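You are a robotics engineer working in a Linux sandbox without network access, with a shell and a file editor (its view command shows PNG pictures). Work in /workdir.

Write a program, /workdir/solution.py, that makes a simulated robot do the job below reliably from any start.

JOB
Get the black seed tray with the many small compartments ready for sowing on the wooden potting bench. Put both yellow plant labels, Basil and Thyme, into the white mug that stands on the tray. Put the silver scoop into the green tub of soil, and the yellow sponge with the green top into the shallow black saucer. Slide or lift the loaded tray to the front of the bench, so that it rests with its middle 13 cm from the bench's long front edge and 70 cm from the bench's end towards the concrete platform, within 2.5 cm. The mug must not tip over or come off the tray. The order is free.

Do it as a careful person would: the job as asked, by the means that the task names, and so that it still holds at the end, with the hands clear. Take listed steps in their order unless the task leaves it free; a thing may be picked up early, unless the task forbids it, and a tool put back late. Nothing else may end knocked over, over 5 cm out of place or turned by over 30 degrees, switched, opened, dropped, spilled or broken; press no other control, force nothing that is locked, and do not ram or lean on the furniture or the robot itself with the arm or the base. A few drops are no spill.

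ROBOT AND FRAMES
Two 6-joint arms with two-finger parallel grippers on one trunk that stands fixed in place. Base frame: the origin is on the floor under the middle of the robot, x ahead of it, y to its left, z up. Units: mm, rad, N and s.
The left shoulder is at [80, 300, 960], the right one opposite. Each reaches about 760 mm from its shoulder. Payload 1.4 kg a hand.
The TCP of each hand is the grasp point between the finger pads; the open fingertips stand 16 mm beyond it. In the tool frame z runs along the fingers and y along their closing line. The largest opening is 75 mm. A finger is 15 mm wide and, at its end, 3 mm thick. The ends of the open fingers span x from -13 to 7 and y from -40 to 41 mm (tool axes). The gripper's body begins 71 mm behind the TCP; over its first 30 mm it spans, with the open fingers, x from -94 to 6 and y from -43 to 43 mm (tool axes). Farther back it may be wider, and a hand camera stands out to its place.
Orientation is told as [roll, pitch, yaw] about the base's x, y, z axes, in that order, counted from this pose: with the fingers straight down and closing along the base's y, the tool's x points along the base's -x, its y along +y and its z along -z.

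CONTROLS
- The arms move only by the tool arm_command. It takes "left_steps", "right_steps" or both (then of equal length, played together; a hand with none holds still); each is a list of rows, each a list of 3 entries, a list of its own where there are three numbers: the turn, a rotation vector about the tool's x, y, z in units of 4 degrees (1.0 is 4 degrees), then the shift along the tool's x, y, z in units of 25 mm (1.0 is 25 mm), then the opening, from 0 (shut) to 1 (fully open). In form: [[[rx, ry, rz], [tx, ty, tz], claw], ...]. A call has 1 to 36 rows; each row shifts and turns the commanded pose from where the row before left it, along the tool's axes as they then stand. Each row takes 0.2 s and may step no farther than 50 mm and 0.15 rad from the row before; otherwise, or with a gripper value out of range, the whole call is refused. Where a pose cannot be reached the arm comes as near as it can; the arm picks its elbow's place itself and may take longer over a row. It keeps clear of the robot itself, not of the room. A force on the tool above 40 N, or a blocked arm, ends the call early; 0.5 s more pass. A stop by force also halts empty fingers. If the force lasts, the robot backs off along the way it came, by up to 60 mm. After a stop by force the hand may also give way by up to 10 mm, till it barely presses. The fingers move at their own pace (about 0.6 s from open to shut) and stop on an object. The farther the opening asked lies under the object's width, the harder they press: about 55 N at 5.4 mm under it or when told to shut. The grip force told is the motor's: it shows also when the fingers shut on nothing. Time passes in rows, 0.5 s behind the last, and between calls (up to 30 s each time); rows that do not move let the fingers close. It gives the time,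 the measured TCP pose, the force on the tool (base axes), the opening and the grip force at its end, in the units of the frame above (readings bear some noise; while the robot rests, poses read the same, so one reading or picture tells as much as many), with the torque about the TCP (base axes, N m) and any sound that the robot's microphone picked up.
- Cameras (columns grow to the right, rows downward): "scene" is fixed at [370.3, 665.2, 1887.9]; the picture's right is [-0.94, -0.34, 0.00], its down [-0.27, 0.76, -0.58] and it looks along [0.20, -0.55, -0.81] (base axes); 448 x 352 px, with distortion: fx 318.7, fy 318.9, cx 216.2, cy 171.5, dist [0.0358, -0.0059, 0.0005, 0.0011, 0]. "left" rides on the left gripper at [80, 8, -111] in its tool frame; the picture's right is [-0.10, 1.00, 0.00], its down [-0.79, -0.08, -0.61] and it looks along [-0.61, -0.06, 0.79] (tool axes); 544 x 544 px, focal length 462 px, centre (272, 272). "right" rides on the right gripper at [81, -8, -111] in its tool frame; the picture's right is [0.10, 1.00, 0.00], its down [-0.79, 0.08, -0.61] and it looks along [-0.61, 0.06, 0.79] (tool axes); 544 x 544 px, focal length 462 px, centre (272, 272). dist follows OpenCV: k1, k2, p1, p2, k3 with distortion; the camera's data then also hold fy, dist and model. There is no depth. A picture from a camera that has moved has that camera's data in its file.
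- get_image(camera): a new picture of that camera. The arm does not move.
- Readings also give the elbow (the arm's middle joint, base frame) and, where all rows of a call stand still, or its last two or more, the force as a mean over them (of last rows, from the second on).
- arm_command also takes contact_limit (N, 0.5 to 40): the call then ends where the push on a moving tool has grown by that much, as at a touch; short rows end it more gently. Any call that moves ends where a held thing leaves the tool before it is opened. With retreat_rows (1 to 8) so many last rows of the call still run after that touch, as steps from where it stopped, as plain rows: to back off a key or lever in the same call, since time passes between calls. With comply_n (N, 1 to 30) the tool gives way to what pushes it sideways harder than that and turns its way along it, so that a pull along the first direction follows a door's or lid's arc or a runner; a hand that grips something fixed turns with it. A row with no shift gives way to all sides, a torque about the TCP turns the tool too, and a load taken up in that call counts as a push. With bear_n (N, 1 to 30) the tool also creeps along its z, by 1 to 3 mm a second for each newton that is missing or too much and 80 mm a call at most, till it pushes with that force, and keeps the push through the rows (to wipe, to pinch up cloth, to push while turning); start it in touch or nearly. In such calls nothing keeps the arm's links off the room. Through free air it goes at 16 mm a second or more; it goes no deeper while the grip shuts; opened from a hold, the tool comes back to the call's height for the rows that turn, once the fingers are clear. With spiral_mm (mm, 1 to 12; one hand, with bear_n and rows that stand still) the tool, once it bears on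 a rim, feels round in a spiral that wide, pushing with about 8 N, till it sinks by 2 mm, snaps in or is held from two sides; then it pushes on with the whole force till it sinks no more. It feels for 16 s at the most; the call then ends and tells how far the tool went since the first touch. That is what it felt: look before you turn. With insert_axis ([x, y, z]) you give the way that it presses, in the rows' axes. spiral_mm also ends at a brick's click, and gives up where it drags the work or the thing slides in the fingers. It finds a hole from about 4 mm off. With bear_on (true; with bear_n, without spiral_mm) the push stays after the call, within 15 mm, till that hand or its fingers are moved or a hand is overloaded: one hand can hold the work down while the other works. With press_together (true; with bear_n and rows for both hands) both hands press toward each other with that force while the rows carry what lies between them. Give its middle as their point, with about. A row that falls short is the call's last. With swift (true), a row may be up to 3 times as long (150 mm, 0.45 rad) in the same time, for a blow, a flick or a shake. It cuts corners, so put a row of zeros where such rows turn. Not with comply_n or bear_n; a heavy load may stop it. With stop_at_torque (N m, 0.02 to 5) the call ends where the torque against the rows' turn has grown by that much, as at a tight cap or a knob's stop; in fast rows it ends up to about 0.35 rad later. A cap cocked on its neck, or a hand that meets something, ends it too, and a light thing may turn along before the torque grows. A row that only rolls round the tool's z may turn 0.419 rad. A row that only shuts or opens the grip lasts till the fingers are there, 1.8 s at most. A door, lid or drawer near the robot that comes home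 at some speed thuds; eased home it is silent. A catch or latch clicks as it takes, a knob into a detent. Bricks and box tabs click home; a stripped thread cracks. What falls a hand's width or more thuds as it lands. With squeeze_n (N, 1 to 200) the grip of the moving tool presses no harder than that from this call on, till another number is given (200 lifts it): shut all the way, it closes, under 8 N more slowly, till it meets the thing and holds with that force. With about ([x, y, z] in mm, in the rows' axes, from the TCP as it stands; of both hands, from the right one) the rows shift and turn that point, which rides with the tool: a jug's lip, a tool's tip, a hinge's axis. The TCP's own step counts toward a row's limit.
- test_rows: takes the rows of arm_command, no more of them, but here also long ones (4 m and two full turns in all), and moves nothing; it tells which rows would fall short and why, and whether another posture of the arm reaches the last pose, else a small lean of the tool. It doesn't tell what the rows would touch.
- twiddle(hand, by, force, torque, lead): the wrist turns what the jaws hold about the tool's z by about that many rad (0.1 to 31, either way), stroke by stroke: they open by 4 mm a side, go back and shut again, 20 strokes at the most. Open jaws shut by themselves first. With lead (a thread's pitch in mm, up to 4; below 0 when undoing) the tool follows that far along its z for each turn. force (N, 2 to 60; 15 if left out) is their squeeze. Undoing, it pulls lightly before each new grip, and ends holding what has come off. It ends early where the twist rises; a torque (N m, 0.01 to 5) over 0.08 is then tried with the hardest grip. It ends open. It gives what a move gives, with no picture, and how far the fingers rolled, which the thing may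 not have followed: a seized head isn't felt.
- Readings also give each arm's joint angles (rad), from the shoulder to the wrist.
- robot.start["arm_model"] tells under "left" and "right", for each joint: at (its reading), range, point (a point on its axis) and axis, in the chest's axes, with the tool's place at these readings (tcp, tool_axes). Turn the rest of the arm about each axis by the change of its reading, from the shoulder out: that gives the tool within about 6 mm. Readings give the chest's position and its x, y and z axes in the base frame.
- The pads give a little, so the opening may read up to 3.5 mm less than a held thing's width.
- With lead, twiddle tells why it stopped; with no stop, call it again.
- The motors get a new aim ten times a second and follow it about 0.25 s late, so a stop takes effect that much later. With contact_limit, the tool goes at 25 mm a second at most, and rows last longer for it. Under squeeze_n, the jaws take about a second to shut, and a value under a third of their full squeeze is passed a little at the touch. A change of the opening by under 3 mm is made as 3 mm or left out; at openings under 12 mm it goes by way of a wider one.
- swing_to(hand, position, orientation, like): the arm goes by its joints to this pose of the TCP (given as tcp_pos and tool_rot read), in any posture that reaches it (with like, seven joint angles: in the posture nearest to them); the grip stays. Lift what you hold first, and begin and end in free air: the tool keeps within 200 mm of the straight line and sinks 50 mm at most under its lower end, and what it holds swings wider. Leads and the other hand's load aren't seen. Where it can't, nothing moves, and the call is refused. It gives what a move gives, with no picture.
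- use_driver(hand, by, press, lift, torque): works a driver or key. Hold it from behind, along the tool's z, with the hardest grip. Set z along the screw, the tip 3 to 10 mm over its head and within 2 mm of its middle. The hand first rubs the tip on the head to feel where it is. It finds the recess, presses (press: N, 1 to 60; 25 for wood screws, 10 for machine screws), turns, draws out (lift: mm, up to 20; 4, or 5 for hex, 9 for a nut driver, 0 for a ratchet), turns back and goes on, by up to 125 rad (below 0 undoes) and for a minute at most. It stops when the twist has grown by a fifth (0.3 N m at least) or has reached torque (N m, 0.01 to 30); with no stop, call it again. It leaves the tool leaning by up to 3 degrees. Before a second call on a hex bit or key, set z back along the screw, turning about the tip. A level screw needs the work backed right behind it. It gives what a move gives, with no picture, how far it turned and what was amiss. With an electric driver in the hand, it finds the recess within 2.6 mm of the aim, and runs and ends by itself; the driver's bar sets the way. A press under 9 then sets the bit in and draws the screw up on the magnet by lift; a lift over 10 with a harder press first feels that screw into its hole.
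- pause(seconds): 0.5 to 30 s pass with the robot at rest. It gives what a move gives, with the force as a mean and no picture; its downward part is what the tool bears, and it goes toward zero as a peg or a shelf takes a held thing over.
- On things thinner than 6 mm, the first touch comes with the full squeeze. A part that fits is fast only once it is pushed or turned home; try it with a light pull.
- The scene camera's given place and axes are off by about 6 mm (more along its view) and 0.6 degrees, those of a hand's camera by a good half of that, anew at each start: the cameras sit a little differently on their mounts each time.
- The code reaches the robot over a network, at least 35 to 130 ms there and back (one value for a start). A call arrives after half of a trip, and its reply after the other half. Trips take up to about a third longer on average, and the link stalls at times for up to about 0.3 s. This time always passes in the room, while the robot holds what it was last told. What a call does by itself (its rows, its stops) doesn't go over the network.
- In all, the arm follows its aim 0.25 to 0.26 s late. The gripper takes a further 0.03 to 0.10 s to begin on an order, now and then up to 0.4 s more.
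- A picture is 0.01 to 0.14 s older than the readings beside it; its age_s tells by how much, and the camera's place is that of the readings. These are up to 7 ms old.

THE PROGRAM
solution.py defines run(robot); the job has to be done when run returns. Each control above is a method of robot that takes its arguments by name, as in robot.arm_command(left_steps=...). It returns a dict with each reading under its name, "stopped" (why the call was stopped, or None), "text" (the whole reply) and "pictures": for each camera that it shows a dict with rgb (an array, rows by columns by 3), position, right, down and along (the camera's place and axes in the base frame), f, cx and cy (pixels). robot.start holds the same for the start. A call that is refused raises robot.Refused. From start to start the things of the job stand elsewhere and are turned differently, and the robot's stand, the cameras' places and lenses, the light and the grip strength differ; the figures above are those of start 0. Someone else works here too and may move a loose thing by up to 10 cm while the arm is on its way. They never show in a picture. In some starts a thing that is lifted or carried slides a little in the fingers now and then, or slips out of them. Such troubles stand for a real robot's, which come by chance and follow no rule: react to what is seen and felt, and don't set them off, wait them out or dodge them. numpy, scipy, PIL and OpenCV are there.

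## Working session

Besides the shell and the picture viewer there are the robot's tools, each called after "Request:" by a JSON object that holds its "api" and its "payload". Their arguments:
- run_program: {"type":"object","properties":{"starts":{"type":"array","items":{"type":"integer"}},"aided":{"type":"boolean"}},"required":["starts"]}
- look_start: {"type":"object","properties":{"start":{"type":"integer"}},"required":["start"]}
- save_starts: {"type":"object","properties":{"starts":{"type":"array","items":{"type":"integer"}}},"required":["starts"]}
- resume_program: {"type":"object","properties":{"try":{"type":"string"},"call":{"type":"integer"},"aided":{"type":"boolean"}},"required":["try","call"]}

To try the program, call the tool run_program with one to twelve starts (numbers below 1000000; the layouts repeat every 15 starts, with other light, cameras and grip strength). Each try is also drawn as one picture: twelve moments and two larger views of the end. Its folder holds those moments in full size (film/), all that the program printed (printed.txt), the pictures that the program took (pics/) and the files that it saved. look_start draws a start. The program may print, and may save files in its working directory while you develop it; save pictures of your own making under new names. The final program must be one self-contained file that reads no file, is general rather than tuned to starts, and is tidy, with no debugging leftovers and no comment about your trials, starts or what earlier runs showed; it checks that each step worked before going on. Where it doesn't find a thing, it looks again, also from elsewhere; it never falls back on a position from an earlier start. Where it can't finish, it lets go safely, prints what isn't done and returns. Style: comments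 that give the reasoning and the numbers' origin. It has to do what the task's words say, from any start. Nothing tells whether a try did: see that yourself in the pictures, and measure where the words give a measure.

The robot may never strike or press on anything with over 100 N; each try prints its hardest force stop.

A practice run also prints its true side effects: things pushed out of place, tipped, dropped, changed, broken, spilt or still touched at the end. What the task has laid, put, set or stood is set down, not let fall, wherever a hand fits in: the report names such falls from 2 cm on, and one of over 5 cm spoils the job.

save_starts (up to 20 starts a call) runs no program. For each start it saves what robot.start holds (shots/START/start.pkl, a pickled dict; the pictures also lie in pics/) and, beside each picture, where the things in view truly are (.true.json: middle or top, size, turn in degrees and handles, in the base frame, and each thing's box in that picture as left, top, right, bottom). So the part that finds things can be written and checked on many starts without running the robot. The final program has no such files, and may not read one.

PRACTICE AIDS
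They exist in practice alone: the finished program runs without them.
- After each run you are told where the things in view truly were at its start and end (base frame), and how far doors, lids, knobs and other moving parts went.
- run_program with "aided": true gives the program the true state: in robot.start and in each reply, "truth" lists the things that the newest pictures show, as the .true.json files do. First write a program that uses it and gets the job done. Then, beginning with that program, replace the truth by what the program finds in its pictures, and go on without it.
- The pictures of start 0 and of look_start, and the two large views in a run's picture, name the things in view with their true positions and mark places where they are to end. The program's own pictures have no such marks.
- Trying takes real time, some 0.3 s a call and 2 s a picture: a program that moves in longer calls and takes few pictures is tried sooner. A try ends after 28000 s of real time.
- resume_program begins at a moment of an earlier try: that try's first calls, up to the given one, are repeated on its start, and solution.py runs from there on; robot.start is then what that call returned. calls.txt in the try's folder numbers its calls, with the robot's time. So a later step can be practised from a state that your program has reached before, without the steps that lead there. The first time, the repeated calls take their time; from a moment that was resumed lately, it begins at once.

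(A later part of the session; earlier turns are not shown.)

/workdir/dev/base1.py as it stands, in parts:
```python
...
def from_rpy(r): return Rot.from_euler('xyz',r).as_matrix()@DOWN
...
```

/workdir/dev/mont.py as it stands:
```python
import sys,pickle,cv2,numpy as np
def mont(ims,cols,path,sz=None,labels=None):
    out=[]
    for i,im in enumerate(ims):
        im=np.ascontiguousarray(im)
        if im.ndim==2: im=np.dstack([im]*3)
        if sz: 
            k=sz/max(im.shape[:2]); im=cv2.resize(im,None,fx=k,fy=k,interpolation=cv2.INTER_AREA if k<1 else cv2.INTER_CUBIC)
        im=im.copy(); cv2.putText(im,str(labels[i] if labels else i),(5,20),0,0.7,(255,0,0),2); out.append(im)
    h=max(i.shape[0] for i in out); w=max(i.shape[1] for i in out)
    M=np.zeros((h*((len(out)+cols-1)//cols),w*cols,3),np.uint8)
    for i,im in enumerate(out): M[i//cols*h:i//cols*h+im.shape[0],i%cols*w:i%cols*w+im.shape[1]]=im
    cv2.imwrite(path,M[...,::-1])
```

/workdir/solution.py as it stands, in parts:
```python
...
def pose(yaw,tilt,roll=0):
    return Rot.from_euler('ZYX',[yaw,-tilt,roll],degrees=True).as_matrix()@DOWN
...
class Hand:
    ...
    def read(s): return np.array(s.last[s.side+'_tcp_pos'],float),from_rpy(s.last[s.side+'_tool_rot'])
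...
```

View /workdir/dev/a.png

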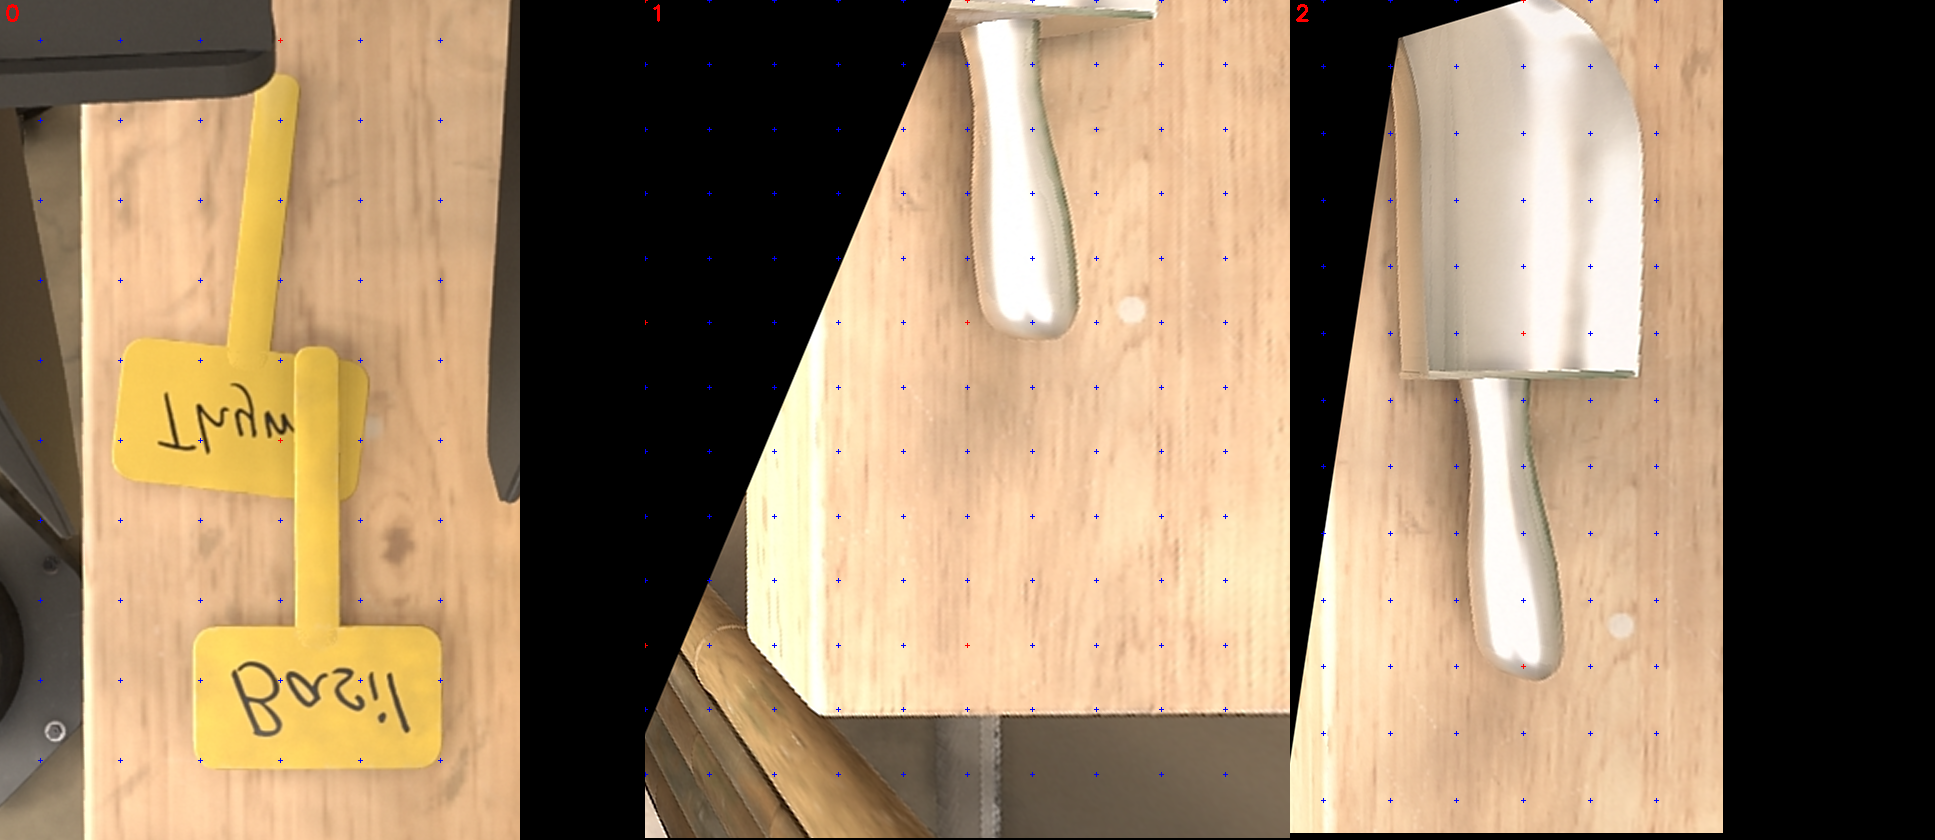

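View /workdir/dev/b.png

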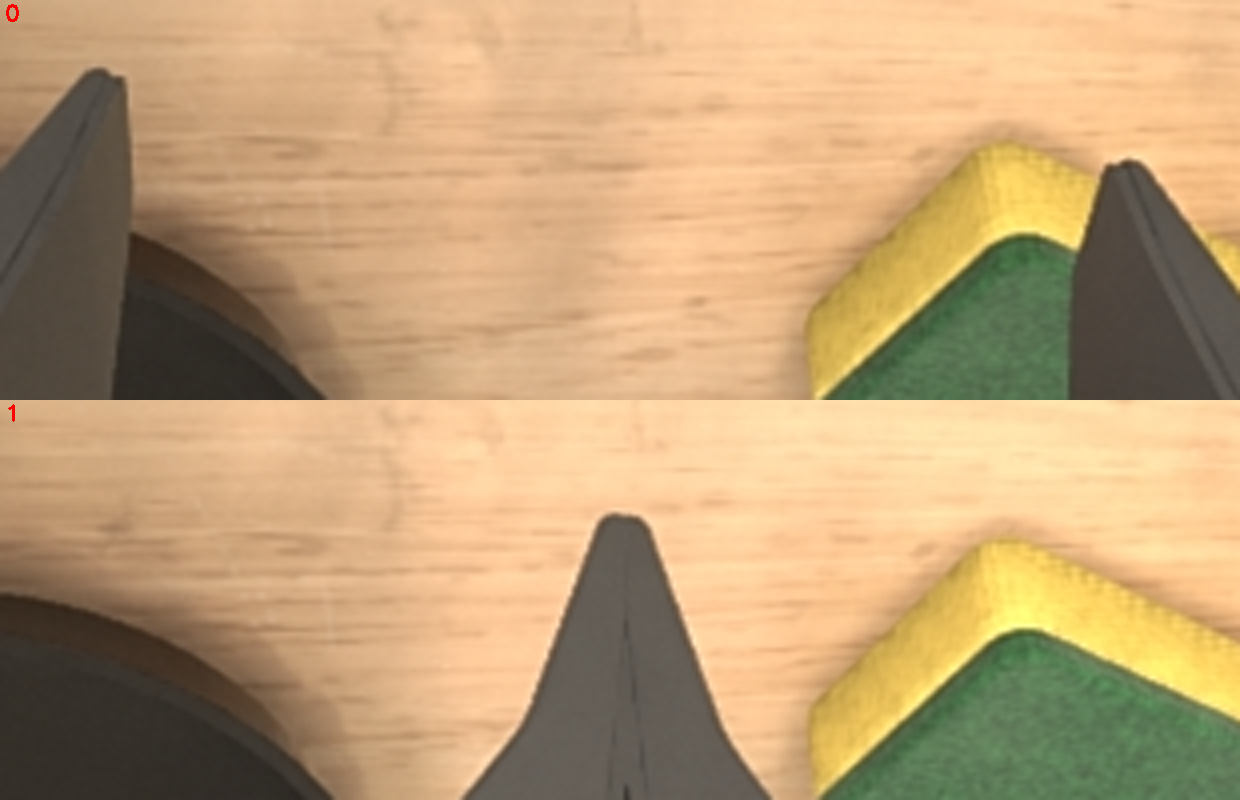

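```bash
mkdir -p /workdir/dev/src; cd /workdir/dev; cat > t3.py <<'EOF'
from base1 import *
from mont import *
import glob
def tips(rgb,side):
    out=[]
    g=rgb.astype(np.float32)[...,0]
    for u,v in ({'right':((147,198),(401,220)),'left':((143,236),(386,214))}[side]):
        w=g[v-45:v+45,u-30:u+30]
        bg=np.percentile(w[:15],50); fg=np.percentile(w[-20:],15)
        m=(w<(bg+fg)/2).astype(np.uint8)
        m=cv2.morphologyEx(m,cv2.MORPH_OPEN,np.ones((3,3)))
        n,lab,st,_=cv2.connectedComponentsWithStats(m); k=1+np.argmax(st[1:,4]); yy,xx=np.nonzero(lab==k)
        t=yy<yy.min()+6
        out.append((xx[t].mean()+u-30,yy.min()+v-45))
    return np.array(out)
np.set_printoptions(suppress=True,linewidth=200)
for side in ('right','left'):
  A=[];ims=[]
  for i in range(20):
    s=pickle.load(open(f'../shots/{i}/start.pkl','rb')); p=s['pictures'][side]
    Rt=from_rpy(s[side+'_tool_rot']); Rc=Rt.T@np.array([p['right'],p['down'],p['along']]).T; c=Rt.T@(p['position']-np.array(s[side+'_tcp_pos']))
    t=tips(p['rgb'],side); rays=[Rc@np.array([(u-271.5)/461.9,(v-271.5)/461.9,1]) for u,v in t]
    M=np.c_[-rays[0],rays[1]]; lam=np.linalg.lstsq(M,np.array([0,77.5,0]),rcond=None)[0]
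    mid=c+(lam[0]*rays[0]+lam[1]*rays[1])/2; A.append(np.r_[mid,c,Rc.ravel()])
    print(side,i,t.ravel().round(1),mid.round(1),(M@lam).round(1))
    im=p['rgb'].copy()
    for u,v in t: cv2.circle(im,(int(u),int(v)),3,(255,0,0),-1)
    ims.append(im)
  print(np.median(A,0).round(4),np.std(A,0).round(3))
mont(ims,5,'a.png',300)
EOF
python3 t3.py
```

```text
right 0 [130.9 194.  423.8 188. ] [23.4  0.2 -2.5] [ 7.3 76.6  3.9]
right 1 [123.5 193.  400.3 210. ] [17.3 -3.4  3.1] [ 1.7 77.5  1. ]
right 2 [128.9 166.  398.8 229. ] [18.5 -2.3  2.6] [-9.6 75.9 -5.2]
right 3 [126.3 187.  406.9 229. ] [16.8 -2.4 -1. ] [-4.2 77.2 -2.4]
right 4 [131.5 174.  378.9 227. ] [10.9 -4.9 13.5] [-8.3 76.3 -4.6]
right 5 [120.7 187.  397.9 229. ] [16.3 -4.5  0.2] [-4.3 77.2 -2.4]
right 6 [129.8 200.  382.6 198. ] [11.2 -4.7 14.3] [ 6.3 76.8  3.5]
right 7 [156.3 210.  397.3 207. ] [ 6.1  1.9 17.4] [ 6.3 76.8  3.7]
right 8 [125.6 153.  395.5 224. ] [20.3 -3.8  2.8] [-11.4  75.3  -5.9]
right 9 [132.7 201.  384.3 224. ] [ 8.4 -4.  11.9] [-0.3 77.5 -0.2]
right 10 [121.7 200.  411.  212. ] [18.8 -2.8 -2.7] [ 3.  77.3  1.7]
right 11 [124.2 165.  402.2 190. ] [22.5 -3.4  6.4] [ 0.  77.5  0. ]
right 12 [139.6 186.  420.5 195. ] [20.6  0.7  2.9] [ 3.8 77.3  2. ]
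right 13 [127.8 189.  420.6 217. ] [20.3 -0.6 -4. ] [-0.6 77.5 -0.3]
right 14 [125.9 187.  385.7 225. ] [12.3 -4.8  8. ] [-4.  77.2 -2.3]
right 15 [125.8 183.  396.3 216. ] [16.6 -3.5  5.3] [-2.2 77.4 -1.2]
right 16 [129.  194.  407.9 210. ] [18.  -1.5  2. ] [ 1.8 77.4  1. ]
right 17 [125.1 165.  403.  226. ] [20.3 -3.  -0.1] [-8.5 76.3 -4.6]
right 18 [123.1 183.  392.6 222. ] [15.4 -4.4  4.9] [-3.9 77.2 -2.2]
right 19 [128.  168.  399.9 220. ] [18.5 -3.5  3.9] [-6.9 76.7 -3.7]
[  17.6472   -3.4104    3.0235   80.4099   -7.6579 -111.0443    0.0982   -0.7867   -0.6095    0.9952    0.0774    0.0599   -0.0003   -0.6125    0.7904] [4.525 1.901 5.807 0.293 0.354 0.171 0.001 0.001 0.001 0.    0.001 0.001 0.001 0.001 0.001]
left 0 [139.6 235.  386.1 213. ] [ 3.8 -2.7 11.9] [ 0.4 77.5  0.2]
left 1 [141.3 228.  393.2 207. ] [ 7.4 -0.9 10.5] [-0.  77.5 -0. ]
left 2 [140.7 228.  390.8 207. ] [ 6.6 -1.6 11.7] [-0.2 77.5 -0.1]
left 3 [155.1 223.  414.2 191. ] [11.4  3.8  9. ] [ 2.4 77.4  1.4]
left 4 [153.7 229.  388.5 210. ] [ 0.3 -0.6 19.8] [-0.2 77.5 -0.1]
left 5 [140.3 222.  403.3 169. ] [17.   1.4  6.7] [ 7.5 76.6  4. ]
left 6 [150.9 231.  402.5 208. ] [ 5.9  1.5 10.5] [ 0.5 77.5  0.3]
left 7 [145.4 225.  393.1 201. ] [ 6.6 -0.9 13.2] [ 0.8 77.5  0.5]
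left 8 [147.9 227.  414.5 173. ] [16.1  3.4  4.8] [ 7.4 76.6  4.1]
left 9 [152.2 222.  401.1 169. ] [12.9  2.2 13.2] [ 8.3 76.4  4.4]
left 10 [135.4 226.  390.8 204. ] [ 9.7 -2.4  9.3] [ 0.2 77.5  0.1]
left 11 [148.8 219.  392.8 198. ] [ 6.5 -0.5 16.3] [-0.  77.5 -0. ]
left 12 [140.6 234.  410.6 169. ] [17.9  1.6  1.2] [10.  75.8  5.5]
left 13 [134.8 228.  383.8 208. ] [ 7. -4. 12.] [-0.3 77.5 -0.2]
left 14 [139.8 221.  409.5 169. ] [17.7  1.8  4.2] [ 6.9 76.7  3.7]
left 15 [134.1 227.  384.9 205. ] [ 7.4 -3.1 11.5] [ 0.2 77.5  0.1]
left 16 [149.2 228.  393.  208. ] [ 4.3  0.2 14.7] [-0.3 77.5 -0.2]
left 17 [147.7 225.  404.6 203. ] [9.1 2.  8.6] [ 0.1 77.5  0.1]
left 18 [141.6 220.  393.7 200. ] [ 9.1 -1.1 12.5] [-0.4 77.5 -0.2]
left 19 [145.3 225.  393.8 204. ] [ 7.3 -0.7 12.9] [-0.1 77.5 -0.1]
[   7.3537   -0.5518   11.6122   80.1477    7.8677 -111.1961   -0.0976   -0.7868   -0.6096    0.9952   -0.0767   -0.0594   -0.0004   -0.6123    0.7905] [4.767 2.122 4.171 0.388 0.356 0.203 0.001 0.001 0.001 0.    0.001 0.001 0.001 0.001 0.001]
```

View /workdir/dev/a.png

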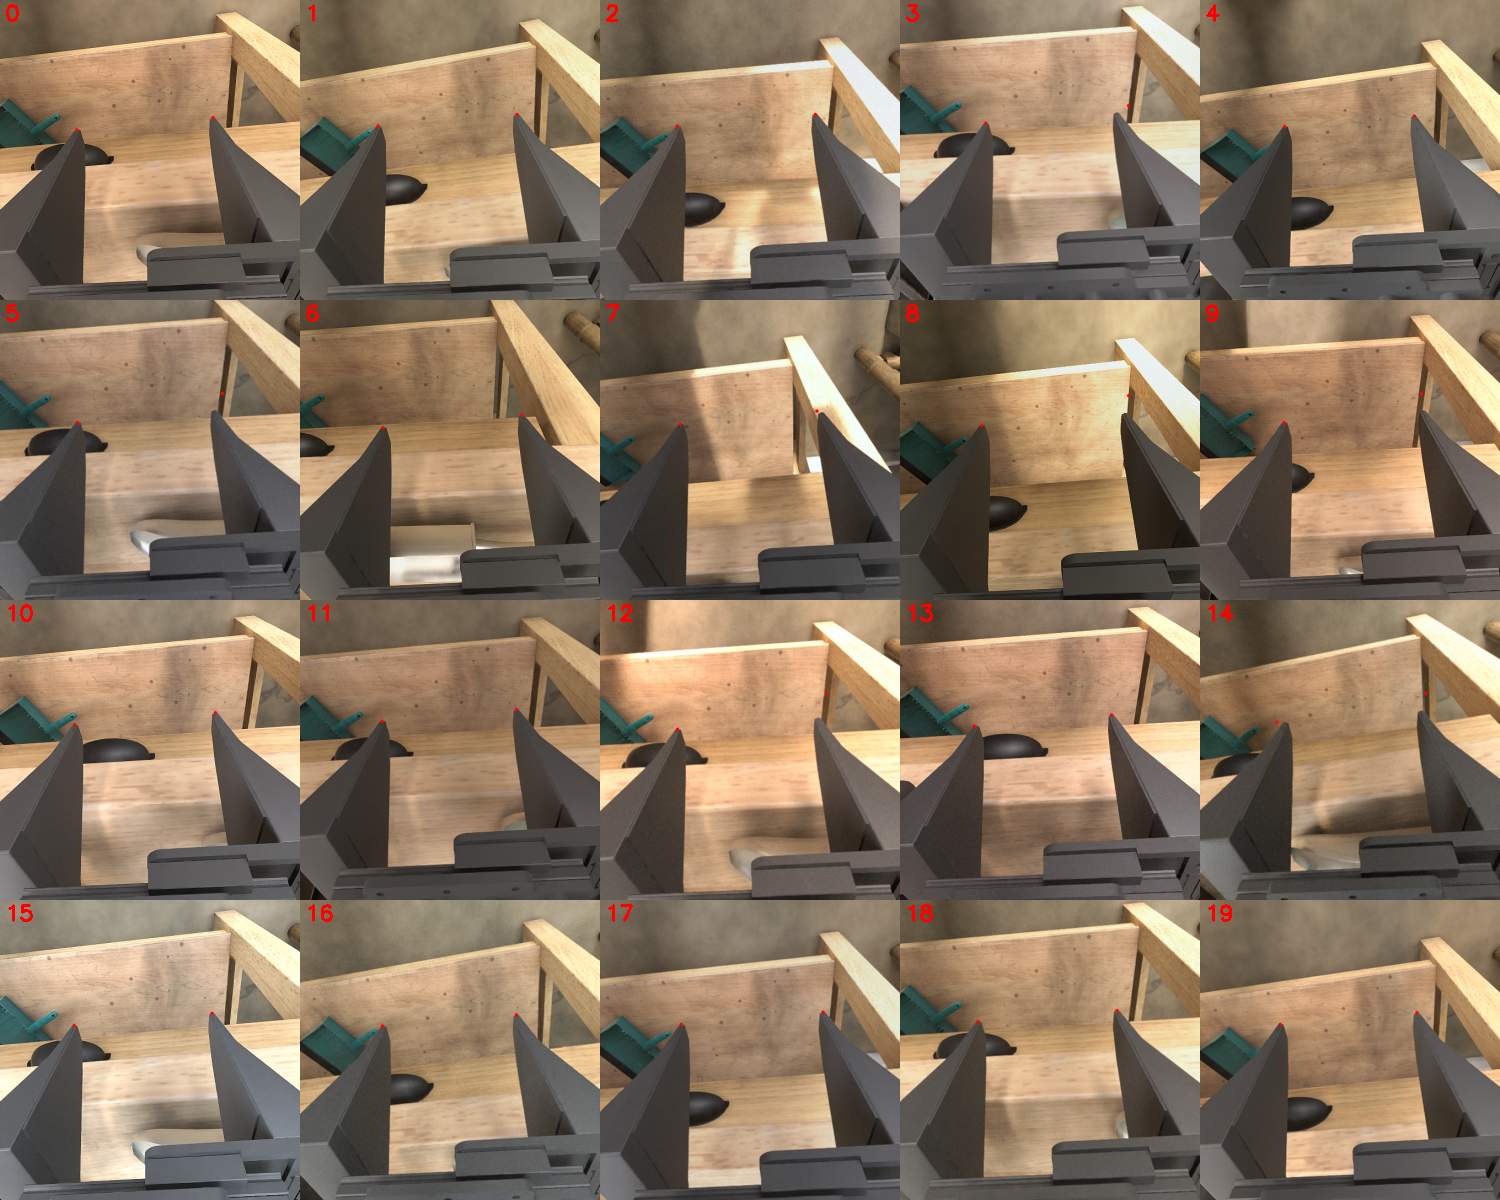

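```bash
cd /workdir/dev; cat > src/a_geometry.py <<'EOF'
"""Get the seed tray ready for sowing.

The arms' readings are off by degrees, so the hand cameras are located on the bench's wood grain
instead (Survey), and everything is found and handled in that frame. Lengths are in mm.
"""
import itertools

import cv2
import numpy as np
from scipy.optimize import minimize
from scipy.spatial.transform import Rotation

BENCH_Z = 880.0                      # height of the bench top
UP = np.array([0.0, 0.0, 1.0])


class Failed(Exception):
    """A step could not be done."""


# ---------------------------------------------------------------- rotations and kinematics

FINGERS_DOWN = np.diag([-1.0, 1.0, -1.0])


def rot(vector):
    return Rotation.from_rotvec(vector).as_matrix()


def rot_vector(matrix):
    return Rotation.from_matrix(matrix).as_rotvec()


def turn(axis, angle):
    """Rotation by an angle (rad) about axis 0, 1 or 2."""
    i, j = (axis + 1) % 3, (axis + 2) % 3
    matrix = np.eye(3)
    matrix[i, i] = matrix[j, j] = np.cos(angle)
    matrix[j, i] = np.sin(angle)
    matrix[i, j] = -matrix[j, i]
    return matrix


def skew(v):
    """Cross-product matrix of a vector, or of each of several."""
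    return np.cross(np.eye(3), np.asarray(v)[..., None, :])


def attitude(yaw, tilt, spin=0.0):
    """Tool axes (degrees): fingers swung by tilt from straight down towards the heading yaw,
    then spun about themselves. Without spin they close level, and the camera trails behind."""
    yaw, tilt, spin = np.radians([yaw, tilt, spin])
    return turn(2, yaw) @ turn(1, -tilt) @ FINGERS_DOWN @ turn(2, spin)


def heading(yaw):
    return np.array([np.cos(np.radians(yaw)), np.sin(np.radians(yaw)), 0.0])


def bearing(vector):
    return float(np.degrees(np.arctan2(vector[1], vector[0])))


def wrap(degrees, period=360.0):
    return (degrees + period / 2) % period - period / 2


def at(xy, z):
    return np.array([xy[0], xy[1], z], float)


# Link lengths and joint ranges, from robot.start["arm_model"]. The joints are: swivel, shoulder,
# elbow, wrist pitch, wrist yaw, roll; the elbow is straight at a reading of ELBOW_BEND.
SWIVEL = {"left": np.array([60.0, 300.0, 960.0]), "right": np.array([60.0, -300.0, 960.0])}
SHOULDER_AHEAD, UPPER_ARM, FOREARM, WRIST_LINK, ELBOW_BEND = 20.0, 264.0, 252.2, 73.8, 0.2403
WRIST = np.array([-44.1, 0.0, -166.7])       # where the yaw and roll axes meet, tool axes
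JOINT_LOW = np.array([-2.5, -1.536, 0.24, -1.536, -1.536, -2.059])
JOINT_HIGH = np.array([2.5, 2.059, 3.054, 1.536, 1.536, 2.059])


def skeleton(side, q):
    """A point on each joint's axis, the axes, and the tool's pose."""
    plane = turn(2, q[0])
    upper, fore, link = q[1], q[1] + q[2] - ELBOW_BEND, q[1] + q[2] + q[3]
    points = [SWIVEL[side]]
    for length, angle in ((SHOULDER_AHEAD, np.pi / 2), (UPPER_ARM, upper), (FOREARM, fore),
                          (WRIST_LINK, link), (0.0, 0.0)):
        points.append(points[-1] + length * plane @ [np.sin(angle), 0.0, np.cos(angle)])
    pitched = plane @ turn(1, link)
    R = pitched @ turn(0, q[4]) @ turn(2, q[5])
    axes = [UP, plane[:, 1], plane[:, 1], plane[:, 1], pitched[:, 0], R[:, 2]]
    return np.array(points), np.array(axes), (points[-1] - R @ WRIST, R)


def joints(side, p, R):
    """Joint angles for a tool pose, and how far (rad) they stay inside their ranges.
    That slack is negative for a pose out of reach."""
    w = p + R @ WRIST - SWIVEL[side]
    swivel = np.arctan2(w[1], w[0])
    M = turn(2, -swivel) @ R
    link = np.arctan2(M[0, 2], M[2, 2]) % (2 * np.pi)
    ahead = np.hypot(w[0], w[1]) - SHOULDER_AHEAD - WRIST_LINK * np.sin(link)
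    above = w[2] - WRIST_LINK * np.cos(link)
    cosine = (ahead ** 2 + above ** 2 - UPPER_ARM ** 2 - FOREARM ** 2) / (2 * UPPER_ARM * FOREARM)
    bend = np.arccos(np.clip(cosine, -1, 1))
    upper = np.arctan2(ahead, above) - np.arctan2(FOREARM * np.sin(bend),
                                                  UPPER_ARM + FOREARM * np.cos(bend))
    q = np.array([swivel, upper, bend + ELBOW_BEND, link - upper - bend - ELBOW_BEND,
                  np.arcsin(np.clip(-M[1, 2], -1, 1)), np.arctan2(M[1, 0], M[1, 1])])
    slack = np.minimum(q - JOINT_LOW, JOINT_HIGH - q)
    slack[2] = min(q[2], JOINT_HIGH[2] - q[2], 3 * (1 - cosine))    # a straight elbow is the limit
    return q, float(slack.min())
EOF
cat > src/b_survey.py <<'EOF'


# ---------------------------------------------------------------- pictures

def blur(image, sigma):
    return cv2.GaussianBlur(np.asarray(image, np.float32), (0, 0), sigma)


def disc(radius):
    return cv2.getStructuringElement(cv2.MORPH_ELLIPSE, (2 * radius + 1, 2 * radius + 1))


class Grid:
    """A level raster: columns run along x, rows along y."""

    def __init__(self, centre, half, step):
        half = np.broadcast_to(half, 2)
        self.origin, self.step = np.asarray(centre, float)[:2] - half, step
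        self.size = tuple(int(n) for n in np.ceil(2 * half / step))

    def points(self, z):
        column, row = np.meshgrid(np.arange(self.size[0]), np.arange(self.size[1]))
        xy = self.to_world(np.stack([column, row], -1))
        return np.dstack([xy, np.full(column.shape, float(z))])

    def to_world(self, cell):
        return self.origin + np.asarray(cell) * self.step

    def to_cell(self, xy):
        return (np.asarray(xy)[..., :2] - self.origin) / self.step


class View:
    """A picture with its camera: place c, and axes R (columns: right, down, along)."""

    def __init__(self, picture):
        self.rgb = np.asarray(picture["rgb"])
        self.c = np.array(picture["position"], float)
        axes = np.array([picture["right"], picture["down"], picture["along"]], float).T
        self.R = Rotation.from_matrix(axes).as_matrix()
        self.f = np.array([picture["f"], picture.get("fy", picture["f"])], float)
        self.centre = np.array([picture["cx"], picture["cy"]]) - 0.5     # pixel centres are whole
        self.dist = picture.get("dist")
        self.free = np.ones(self.rgb.shape[:2], np.float32)             # 0 where the robot is in view

    def project(self, points):
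        """Pixels of points; those behind the camera land far outside the picture."""
        local = (np.asarray(points, float) - self.c) @ self.R
        xy = np.where(local[..., 2:] > 1, local[..., :2] / np.maximum(local[..., 2:], 1), 3.0)
        xy = np.clip(xy, -3, 3)
        if self.dist is not None:
            k1, k2, p1, p2, k3 = self.dist
            x, y = xy[..., 0], xy[..., 1]
            r2 = np.minimum(x * x + y * y, 2.0)
            gain = 1 + r2 * (k1 + r2 * (k2 + r2 * k3))
            xy = np.stack([x * gain + 2 * p1 * x * y + p2 * (r2 + 2 * x * x),
                           y * gain + 2 * p2 * x * y + p1 * (r2 + 2 * y * y)], -1)
        return xy * self.f + self.centre

    def rays(self, pixels):
        """Directions in the camera's axes (the hand cameras have no distortion)."""
        xy = (np.asarray(pixels, float) - self.centre) / self.f
        return np.concatenate([xy, np.ones_like(xy[..., :1])], -1)

    def on_level(self, pixels, z):
        d = self.rays(pixels) @ self.R.T
        return self.c + d * ((z - self.c[2]) / np.minimum(d[..., 2:], -1e-3))

    def sample(self, image, points):
        """An image of this view, read at an array (rows x columns) of points; 0 outside."""
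        pixels = self.project(points).astype(np.float32)
        return cv2.remap(image, pixels[..., 0], pixels[..., 1], cv2.INTER_LINEAR)


# ---------------------------------------------------------------- locating the hands on the wood grain

# The hand cameras' axes in the tool frame and the pixels near which the open fingertips show,
# from the robot's description. TIP is the point of a finger that stands highest in the picture.
MOUNT_AXES = {side: Rotation.from_matrix([[0.098 * s, -0.787, -0.610], [0.995, 0.077 * s, 0.060 * s],
                                          [0.0, -0.612, 0.790]]).as_matrix()
              for side, s in (("left", -1), ("right", 1))}
MOUNT_PLACE = {"left": np.array([80.3, 7.8, -111.1]), "right": np.array([80.3, -7.8, -111.1])}
TIP = np.array([7.0, 38.75, 12.0])
# Outline of what an open gripper hides, as seen by the right camera; the left one's is its mirror.
GRIPPER_OUTLINE = np.array([(0, 320), (95, 250), (132, 178), (166, 178), (168, 270), (150, 412),
                            (280, 420), (282, 475), (372, 482), (370, 250), (384, 198), (418, 198),
                            (460, 268), (544, 335), (544, 544), (0, 544)])


class HandView(View):
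    """A hand camera's picture, with the arm's reading and the grain's features."""

    def __init__(self, picture, side, reading, opening):
        super().__init__(picture)
        self.side, self.reading, self.opening = side, reading, opening
        self.located = False
        hidden = np.zeros(self.rgb.shape[:2], np.uint8)
        for closed in (0.0, 0.5, 1.0):       # the fingers move inward by 1.65 px for each mm shut
            outline = GRIPPER_OUTLINE.astype(float)
            inward = np.where(outline[:, 0] < 290, 1, -1) * (outline[:, 0] % 544 > 0)
            outline[:, 0] += inward * closed * (75 - opening) * 1.65
            cv2.fillPoly(hidden, [outline.astype(np.int32)], 1)
        self.free = 1 - (hidden if side == "right" else hidden[:, ::-1]).astype(np.float32)

    def find_grain(self):
        """SIFT features of the wood, taken from above so that they match across viewpoints."""
        self.pixels, self.descriptors = np.zeros((0, 2)), None
        hsv = cv2.cvtColor(cv2.GaussianBlur(self.rgb, (0, 0), 2), cv2.COLOR_RGB2HSV)
        wood = ((hsv[..., 0] < 24) & (hsv[..., 1] > 35) & (hsv[..., 1] < 150) & (hsv[..., 2] > 70))
        wood = cv2.morphologyEx(wood.astype(np.float32), cv2.MORPH_CLOSE, disc(3)) * self.free
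        wood = cv2.erode(wood, disc(4))
        row, column = np.nonzero(wood[::8, ::8])
        ground = self.on_level(np.c_[column, row] * 8, BENCH_Z)
        ground = ground[self.resolves(ground)]
        if len(ground) < 60:
            return
        low, high = ground.min(0)[:2] - 10, ground.max(0)[:2] + 10
        grid = Grid((low + high) / 2, (high - low) / 2, 0.7)
        points = grid.points(BENCH_Z)
        mask = ((self.sample(wood, points) > 0.99) & self.resolves(points)).astype(np.float32)
        grey = self.sample(np.log(self.rgb[..., 1:].mean(2, dtype=np.float32) + 10), points)

        def smooth(image, sigma):
            return blur(image * mask, sigma) / (blur(mask, sigma) + 1e-6)

        detail = (smooth(grey, 1) - smooth(grey, 8)) * mask
        detail /= np.sqrt(smooth(detail ** 2, 16) + 1e-5)
        keys, self.descriptors = cv2.SIFT_create(2500, contrastThreshold=0.02).detectAndCompute(
            np.clip(128 + 40 * detail, 0, 255).astype(np.uint8),
            cv2.erode(mask, disc(3)).astype(np.uint8))
        if keys:
            xy = grid.to_world([key.pt for key in keys])
            self.pixels = self.project(np.c_[xy, np.full(len(xy), BENCH_Z)])

    def resolves(self, points):
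        """Whether the grain shows there: a pixel is at most 2.2 mm long on the bench."""
        squared = ((points - self.c) ** 2).sum(-1)
        return squared < 2.2 * self.f[0] * max(self.c[2] - BENCH_Z, 1)


class Survey:
    """Finds the true poses of all hand pictures together, and with them each arm's errors.

    Two pictures of the same grain must agree on the bench's plane, and each pose must agree with
    its reading plus a smooth error, which is linear in the terms of error_terms()."""

    # Expected sizes: joint offsets, turns of the hand alone (rad), shifts (mm), sag with reach.
    TERM_SIZE = np.r_[[0.012] * 6, [0.02, 0.06, 0.06, 0.06], [0.01] * 3, [5.0] * 9, [0.01] * 3]
    POSE_NOISE = np.r_[[1.2] * 3, [0.004] * 3]       # play in the joints, mm and rad
    PIXEL_NOISE = 1.0

    def __init__(self):
        self.views, self.pairs = [], []
        self.mount = dict(MOUNT_PLACE)
        self.error = {side: np.zeros(len(self.TERM_SIZE)) for side in SWIVEL}

    @staticmethod
    def error_terms(side, p, R):
        """Columns: shift and turn of the tool for a unit of each source of error."""
        points, axes, _ = skeleton(side, joints(side, p, R)[0])
        twist = np.hstack([np.cross(axes, p - points), axes]).T
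        link = np.array([axes[4], axes[3], np.cross(axes[4], axes[3])]).T
        turns = np.hstack([axes[[0, 3, 4, 5]].T, R])
        shifts = np.hstack([np.eye(3), link, R])
        load = np.linalg.norm((points[-1] + p)[:2] / 2 - points[1:4, :2], axis=1) / 400
        return np.hstack([twist, np.vstack([0 * turns, turns]), np.vstack([shifts, 0 * shifts]),
                          twist[:, 1:4] * load])

    def to_true(self, side, p, R):
        e = self.error_terms(side, p, R) @ self.error[side]
        return p + e[:3], rot(e[3:]) @ R

    def to_reading(self, side, p, R):
        guess = p, R
        for _ in range(3):
            e = self.error_terms(side, *guess) @ self.error[side]
            guess = p - e[:3], rot(-e[3:]) @ R
        return guess

    def tool_of(self, view):
        R = view.R @ MOUNT_AXES[view.side].T
        return view.c - R @ self.mount[view.side], R

    def add(self, view):
        p, R = self.to_true(view.side, *view.reading)
        view.c, view.R = p + R @ self.mount[view.side], R @ MOUNT_AXES[view.side]
        view.terms = self.error_terms(view.side, *view.reading)
        view.find_grain()
        if len(view.pixels) >= 30:
            ground = view.on_level(view.pixels, BENCH_Z)
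            shared = [(other.sample(other.free, ground[None])[0] * other.resolves(ground)).sum()
                      if len(other.pixels) >= 30 else 0 for other in self.views]
            for index in np.argsort(shared)[::-1][:5]:
                if shared[index] > 30:
                    self.match(view, ground, index)
        self.views.append(view)
        self.solve()

    def match(self, view, ground, index):
        other = self.views[index]
        found = cv2.BFMatcher().knnMatch(view.descriptors, other.descriptors, k=2)
        pairs = np.array([(a.queryIdx, a.trainIdx) for a, b in found
                          if a.distance < 0.85 * b.distance], int).reshape(-1, 2)
        mine, theirs = ground[pairs[:, 0], :2], other.on_level(other.pixels[pairs[:, 1]], BENCH_Z)[:, :2]
        near = np.linalg.norm(mine - theirs, axis=1) < 70       # 6 degrees twice over, at 300 mm
        if near.sum() < 18:
            return
        inliers = cv2.findHomography(mine[near], theirs[near], cv2.RANSAC, 1.2)[1]
        pairs = pairs[near][inliers[:, 0] > 0]
        if len(pairs) >= 18:
            pairs = pairs[np.linspace(0, len(pairs) - 1, min(len(pairs), 80)).astype(int)]
            self.pairs.append((len(self.views), index, view.rays(view.pixels[pairs[:, 0]]),
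                               other.pixels[pairs[:, 1]]))
            view.located = other.located = True

    def solve(self):
        """Gauss-Newton over six numbers for each picture and the errors of both arms."""
        count, terms = 6 * len(self.views), len(self.TERM_SIZE)
        slots = {side: count + terms * k + np.arange(terms) for k, side in enumerate(SWIVEL)}
        for _ in range(12):
            H, g = np.zeros((count + 2 * terms,) * 2), np.zeros(count + 2 * terms)

            def fold_in(columns, J, residual):
                H[np.ix_(columns, columns)] += J.T @ J
                g[columns] += J.T @ residual

            for side in SWIVEL:
                fold_in(slots[side], np.diag(1 / self.TERM_SIZE), self.error[side] / self.TERM_SIZE)
            for k, view in enumerate(self.views):
                p, R = self.tool_of(view)
                residual = np.r_[p - view.reading[0], rot_vector(R @ view.reading[1].T)]
                residual = (residual - view.terms @ self.error[view.side]) / self.POSE_NOISE
                J = np.hstack([np.eye(6), -view.terms])
                J[:3, 3:6] = -skew(p - view.c)
                trust = (1 + (residual ** 2).mean() / 4) ** -0.5
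                fold_in(np.r_[6 * k:6 * k + 6, slots[view.side]],
                        trust * J / self.POSE_NOISE[:, None], trust * residual)
            for i, j, rays, pixels in self.pairs:
                fold_in(np.r_[6 * i:6 * i + 6, 6 * j:6 * j + 6],
                        *self.transfer(self.views[i], self.views[j], rays, pixels))
            step = -np.linalg.solve(H, g)
            for view, change in zip(self.views, step[:count].reshape(-1, 6)):
                view.c, view.R = view.c + change[:3], rot(change[3:]) @ view.R
            for side in SWIVEL:
                self.error[side] = self.error[side] + step[slots[side]]
            if np.abs(step[:count]).max() < 0.05:
                break

    def transfer(self, a, b, rays, pixels):
        """Jacobian and residual of grain points carried from picture a over the bench into b."""
        d = rays @ a.R.T
        lever = d * ((BENCH_Z - a.c[2]) / d[:, 2:])
        seen = a.c + lever - b.c
        local = seen @ b.R
        xy = local[:, :2] / local[:, 2:]
        residual = xy * b.f + b.centre - pixels
        to_pixel = np.concatenate([np.broadcast_to(np.eye(2), (len(d), 2, 2)), -xy[:, :, None]], 2)
        to_pixel = to_pixel @ b.R.T * (b.f[0] / local[:, 2])[:, None, None]
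        on_plane = to_pixel @ (np.eye(3) - (d / d[:, 2:])[:, :, None] * UP)
        J = np.concatenate([on_plane, -on_plane @ skew(lever), -to_pixel, to_pixel @ skew(seen)], 2)
        # A far pixel of a spreads over several near ones of b; stray matches are weighed down.
        noise = self.PIXEL_NOISE * np.maximum(1, np.linalg.norm(lever, axis=1) / local[:, 2])
        weight = 1 / np.sqrt(noise ** 2 + (residual ** 2).sum(1))
        return (J * weight[:, None, None]).reshape(-1, 12), (residual * weight[:, None]).ravel()

    def calibrate_mount(self, side):
        """The camera sits some mm off its given place; the open fingertips show by how much."""
        views = [view for view in self.views if view.side == side and view.opening > 74]
        brightest = np.max([view.rgb[..., 0] for view in views], 0).astype(np.float32)
        rays = []
        for sign in (-1, 1):
            local = (TIP * [1, sign, 1] - MOUNT_PLACE[side]) @ MOUNT_AXES[side]
            u, v = (local[:2] / local[2] * views[0].f + views[0].centre).astype(int)
            window = brightest[v - 35:v + 45, u - 35:u + 35]
            finger = window < (np.median(window[:10]) + np.percentile(window[-15:], 15)) / 2
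            _, labels, stats, _ = cv2.connectedComponentsWithStats(finger.astype(np.uint8))
            row, column = np.nonzero(labels == 1 + np.argmax(stats[1:, cv2.CC_STAT_AREA]))
            pixel = [u - 35 + column[row < row.min() + 6].mean(), v - 35 + row.min()]
            rays.append(MOUNT_AXES[side] @ views[0].rays(pixel))
        depths = np.linalg.lstsq(np.c_[-rays[0], rays[1]], [0, 2 * TIP[1], 0], rcond=None)[0]
        place = TIP * [1, 0, 1] - (depths[0] * rays[0] + depths[1] * rays[1]) / 2
        if np.linalg.norm(place - MOUNT_PLACE[side]) < 14:      # four times the usual error
            self.mount[side] = place
            self.solve()
EOF
cat > build.py <<'EOF'
import sys,glob,os
here=os.path.dirname(os.path.abspath(__file__))
src=''.join(open(f).read() for f in sorted(glob.glob(here+'/src/*.py')))
open(here+'/sol.py','w').write(src)
if len(sys.argv)>1:
    extra='' if sys.argv[1]=='final' else ''.join('\n\n'+open(here+'/'+f).read() for f in sys.argv[1:])
    open(here+'/../solution.py','w').write(src+extra)
EOF
python3 build.py; cat > t4.py <<'EOF'
from sol import *
import pickle,time
np.set_printoptions(suppress=True,linewidth=200,precision=1)
s,l=pickle.load(open('../runs/004_start0/log.pkl','rb'))
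S=Survey()
rd=lambda r,side:(np.array(r[side+'_tcp_pos']),Rotation.from_euler('xyz',r[side+'_tool_rot']).as_matrix()@FINGERS_DOWN)
for k,x in enumerate(l[:-1]):
    side=x['cam']; v=HandView(x['pic'],side,rd(x['read'],side),x['read'][side+'_opening'])
    p0,R0=S.to_true(side,*v.reading)
    t=time.time(); S.add(v); p,R=S.tool_of(v); p1,R1=S.to_true(side,*v.reading)
    print(k,side,len(v.pixels),'%.2f'%(time.time()-t),'pred',p-p0,np.degrees(rot_vector(R@R0.T)),'res',p-p1,np.degrees(rot_vector(R@R1.T)),'err',p-v.reading[0])
    if k in (4,21): S.calibrate_mount(side); print(S.mount)
for v in S.views:
    p,R=S.tool_of(v); p1,R1=S.to_true(v.side,*v.reading); print('res',p-p1,np.degrees(rot_vector(R@R1.T)),'err',p-v.reading[0])
print(S.error['right']/S.TERM_SIZE)
EOF
python3 t4.py
```

```text
0 right 2226 0.35 pred [0. 0. 0.] [ 0. -0. -0.] res [0. 0. 0.] [ 0. -0. -0.] err [0. 0. 0.]
1 right 2192 0.23 pred [-0.3  3.3  0.2] [ 1.3  1.8 -3.6] res [-0.4  0.   0. ] [-0.1  0.1 -0. ] err [-0.3  3.3  0.2]
2 right 2306 0.25 pred [ 1.3 -0.7 -1. ] [ 0.5 -0.1 -0.6] res [-0.1  0.7 -0.1] [-0.  -0.   0.1] err [ 1.3  2.6 -0.8]
3 right 1638 0.27 pred [-0.2 -0.3 -0.5] [-0.2  0.2  0. ] res [ 0.1 -0.1  0.1] [-0.1 -0.   0. ] err [ 0.8  1.7 -1.4]
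4 right 2228 0.34 pred [-2.  -0.2  0.1] [ 0.1 -0.  -0.2] res [ 0.1  0.4 -0.2] [ 0.2 -0.1  0.1] err [-0.4  0.9 -1.3]
{'left': array([  80.3,    7.8, -111.1]), 'right': array([  76.5,   -7.9, -109.1])}
5 right 1454 0.29 pred [ 0.5 -1.4 -0.5] [-0.1 -0.1 -0.1] res [ 0.5 -0.7 -0.3] [-0.  -0.1 -0. ] err [-3.5 -1.3  0.5]
6 right 934 0.21 pred [-2.4 -0.5 -1.5] [-0.3  0.   0.3] res [-0.2 -0.  -0.5] [-0.  -0.   0.1] err [-5.3 -1.9 -0.9]
7 right 991 0.17 pred [-1.  -0.6 -2.1] [-0.   0.1 -0. ] res [ 0.5 -1.  -0.8] [-0.   0.1 -0.1] err [-6.4 -1.  -2.9]
8 right 803 0.17 pred [ 0.5  0.1 -0.9] [-0.1  0.1  0.1] res [ 0.6 -0.4 -0.3] [-0.   0.1  0. ] err [-5.2  1.  -3.2]
9 right 1187 0.22 pred [ 0.7 -0.1 -1. ] [0.1 0.3 0. ] res [ 0.3 -0.4 -0.7] [ 0.   0.2 -0.1] err [-3.3  0.5 -3.1]
10 right 1065 0.20 pred [ 0.6  0.7 -0. ] [-0.2  0.2  0.1] res [ 0.4  0.3 -0. ] [-0.1  0.1  0.2] err [-2.2  0.4 -1.7]
11 right 577 0.13 pred [0.8 1.1 0.8] [-0.1  0.1  0.3] res [ 0.6 -0.2  0.3] [-0.1 -0.   0.1] err [-1.3  2.9 -0.3]
12 right 1783 0.31 pred [-0.1 -0.5 -0.3] [ 0.1  0.2 -0.1] res [-0.  -0.6 -0.3] [ 0.1  0.1 -0.1] err [-6.3  3.5 -3.6]
13 right 1331 0.24 pred [ 0.2 -0.2  0.2] [-0.1  0.2 -0.2] res [0.1 0.9 0.2] [-0.1  0.1  0.1] err [-6.1  4.6 -6.3]
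14 right 2264 0.40 pred [-0.3  1.7 -0. ] [ 0.2 -0.   0.3] res [-0.1  1.2 -0.1] [ 0.1 -0.   0.1] err [-6.4  5.9 -2.5]
15 right 1534 0.30 pred [-0.1  1.3 -0. ] [ 0.1 -0.1  0.2] res [-0.1  0.9 -0.1] [ 0.1 -0.1  0.1] err [-6.4  6.1 -2.4]
16 right 1740 0.36 pred [-0.3  0.6  0.2] [ 0.1 -0.   0.2] res [-0.2  0.5  0.2] [ 0.1 -0.   0.1] err [-6.6  5.8 -2.1]
17 left 2263 0.23 pred [0. 0. 0.] [0. 0. 0.] res [0. 0. 0.] [0. 0. 0.] err [0. 0. 0.]
18 left 2091 0.29 pred [-3.   0.8  4.1] [-0.   1.2 -1.1] res [ 0.   0.2 -0. ] [ 0. -0.  0.] err [-3.   0.8  4.1]
19 left 700 0.33 pred [-1.8  8.  -6.9] [0.2 0.4 0.6] res [ 0.1  0.2 -0.1] [-0.  0.  0.] err [-4.8  9.3 -3. ]
20 left 2247 0.33 pred [ 0.4 -0.5 -0.1] [-0.1 -0.1  0.1] res [0.2 0.1 0.2] [-0.1 -0.  -0. ] err [-8.3  3.1 -2.1]
21 left 2328 0.31 pred [-0.   0.  -0.1] [-0.1 -0.1 -0.1] res [-0.   0.2  0. ] [-0.1 -0.1 -0.1] err [-8.3  1.2 -2.7]
{'left': array([  83. ,   10.8, -111.3]), 'right': array([  76.5,   -7.9, -109.1])}
22 left 2278 0.39 pred [ 0.3  0.4 -0. ] [-0.  0.  0.] res [-0.3  0.7  0.1] [-0.   0.   0.1] err [-5.3  2.4 -2.9]
23 left 2271 0.44 pred [-0.3  1.4 -0.4] [ 0.1 -0.   0.3] res [-0.   0.9 -0.3] [ 0.1 -0.   0.2] err [-5.8  3.7 -2.1]
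24 left 2289 0.46 pred [-0.3  1.  -0.4] [ 0.1 -0.   0.2] res [-0.   0.7 -0.2] [ 0.1 -0.   0.2] err [-6.   3.7 -2.2]
25 left 2285 0.48 pred [-0.3  0.7 -0.2] [0.1 0.  0.2] res [-0.1  0.5 -0.2] [0.  0.  0.1] err [-6.3  3.7 -2.2]
res [-0.  -0.8 -0.1] [ 0.2 -0.1 -0.1] err [-6.   0.6 -2.2]
res [-0.1 -0.7  0.5] [-0.1 -0.  -0.1] err [-6.9 -0.8 -2.1]
res [-0.5  1.   0.4] [-0.1 -0.   0. ] err [-6.7  1.1 -3.6]
res [-0.3  0.1  0.1] [-0.1 -0.1 -0.1] err [-7.1 -1.1 -3.7]
res [-0.1  0.4  0.4] [ 0.2 -0.1  0.1] err [-5.1  3.1 -2.8]
res [ 0.3 -0.9  0.2] [-0.  -0.2 -0.1] err [-6.5 -0.9 -1.8]
res [-0.2  0.9 -0.2] [-0.1 -0.1  0.1] err [-9.4 -2.  -2.1]
res [ 0.3 -1.2 -0.4] [-0.1  0.  -0.1] err [-8.1 -2.  -3.2]
res [ 0.2 -0.5 -0.2] [-0.  0. -0.] err [-5.9 -0.7 -3.3]
res [-0.2 -0.8 -0.7] [ 0.1  0.2 -0.2] err [-3.8 -2.1 -3.1]
res [-0.   0.4 -0.3] [-0.1  0.   0.1] err [-2.4 -2.  -1.6]
res [ 0.7 -0.4  0.3] [-0.1  0.   0.1] err [-1.  -1.2 -0.1]
res [-0.1 -1.  -0.3] [ 0.1  0.1 -0.2] err [-6.  -1.  -3.3]
res [0.1 1.1 0.2] [-0.   0.1  0.1] err [-5.7  1.5 -6.1]
res [-0.   0.9 -0.1] [ 0.1 -0.   0.1] err [-6.   2.2 -2.2]
res [-0.   0.9 -0.1] [ 0.1 -0.1  0.1] err [-6.   2.2 -2.3]
res [-0.2  0.5  0.1] [ 0.1 -0.   0.1] err [-6.2  1.8 -2. ]
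res [ 0.1 -1.4 -0.1] [ 0.  -0.  -0.1] err [-6.1  1.9 -2. ]
res [-0.4 -0.1  0. ] [ 0.1 -0.  -0. ] err [-6.1  4.5 -2.4]
res [0.2 0.  0.1] [ 0.1 -0.  -0. ] err [-4.6  5.7 -2.9]
res [ 0.3 -0.6  0.4] [-0.1 -0.1 -0.1] err [-5.7  0.9 -2.1]
res [ 0.3 -0.2  0. ] [-0.2 -0.1 -0.2] err [-5.2  0.2 -2.5]
res [-0.3  0.5  0.1] [0.  0.1 0. ] err [-5.9  3.  -3. ]
res [ 0.   0.7 -0.2] [ 0.  -0.   0.1] err [-6.1  3.9 -2.2]
res [ 0.   0.6 -0.2] [ 0.  -0.   0.1] err [-6.1  3.9 -2.2]
res [-0.1  0.5 -0.2] [0.  0.  0.1] err [-6.3  3.7 -2.2]
[-0.2 -0.5  0.1  0.8 -0.5  0.3 -0.2  0.2 -0.1  1.1 -0.   0.4  0.2  0.1 -0.5 -0.3  0.6  0.2 -0.4  0.1  0.6  0.3  0.5  0.4  0.2]
```

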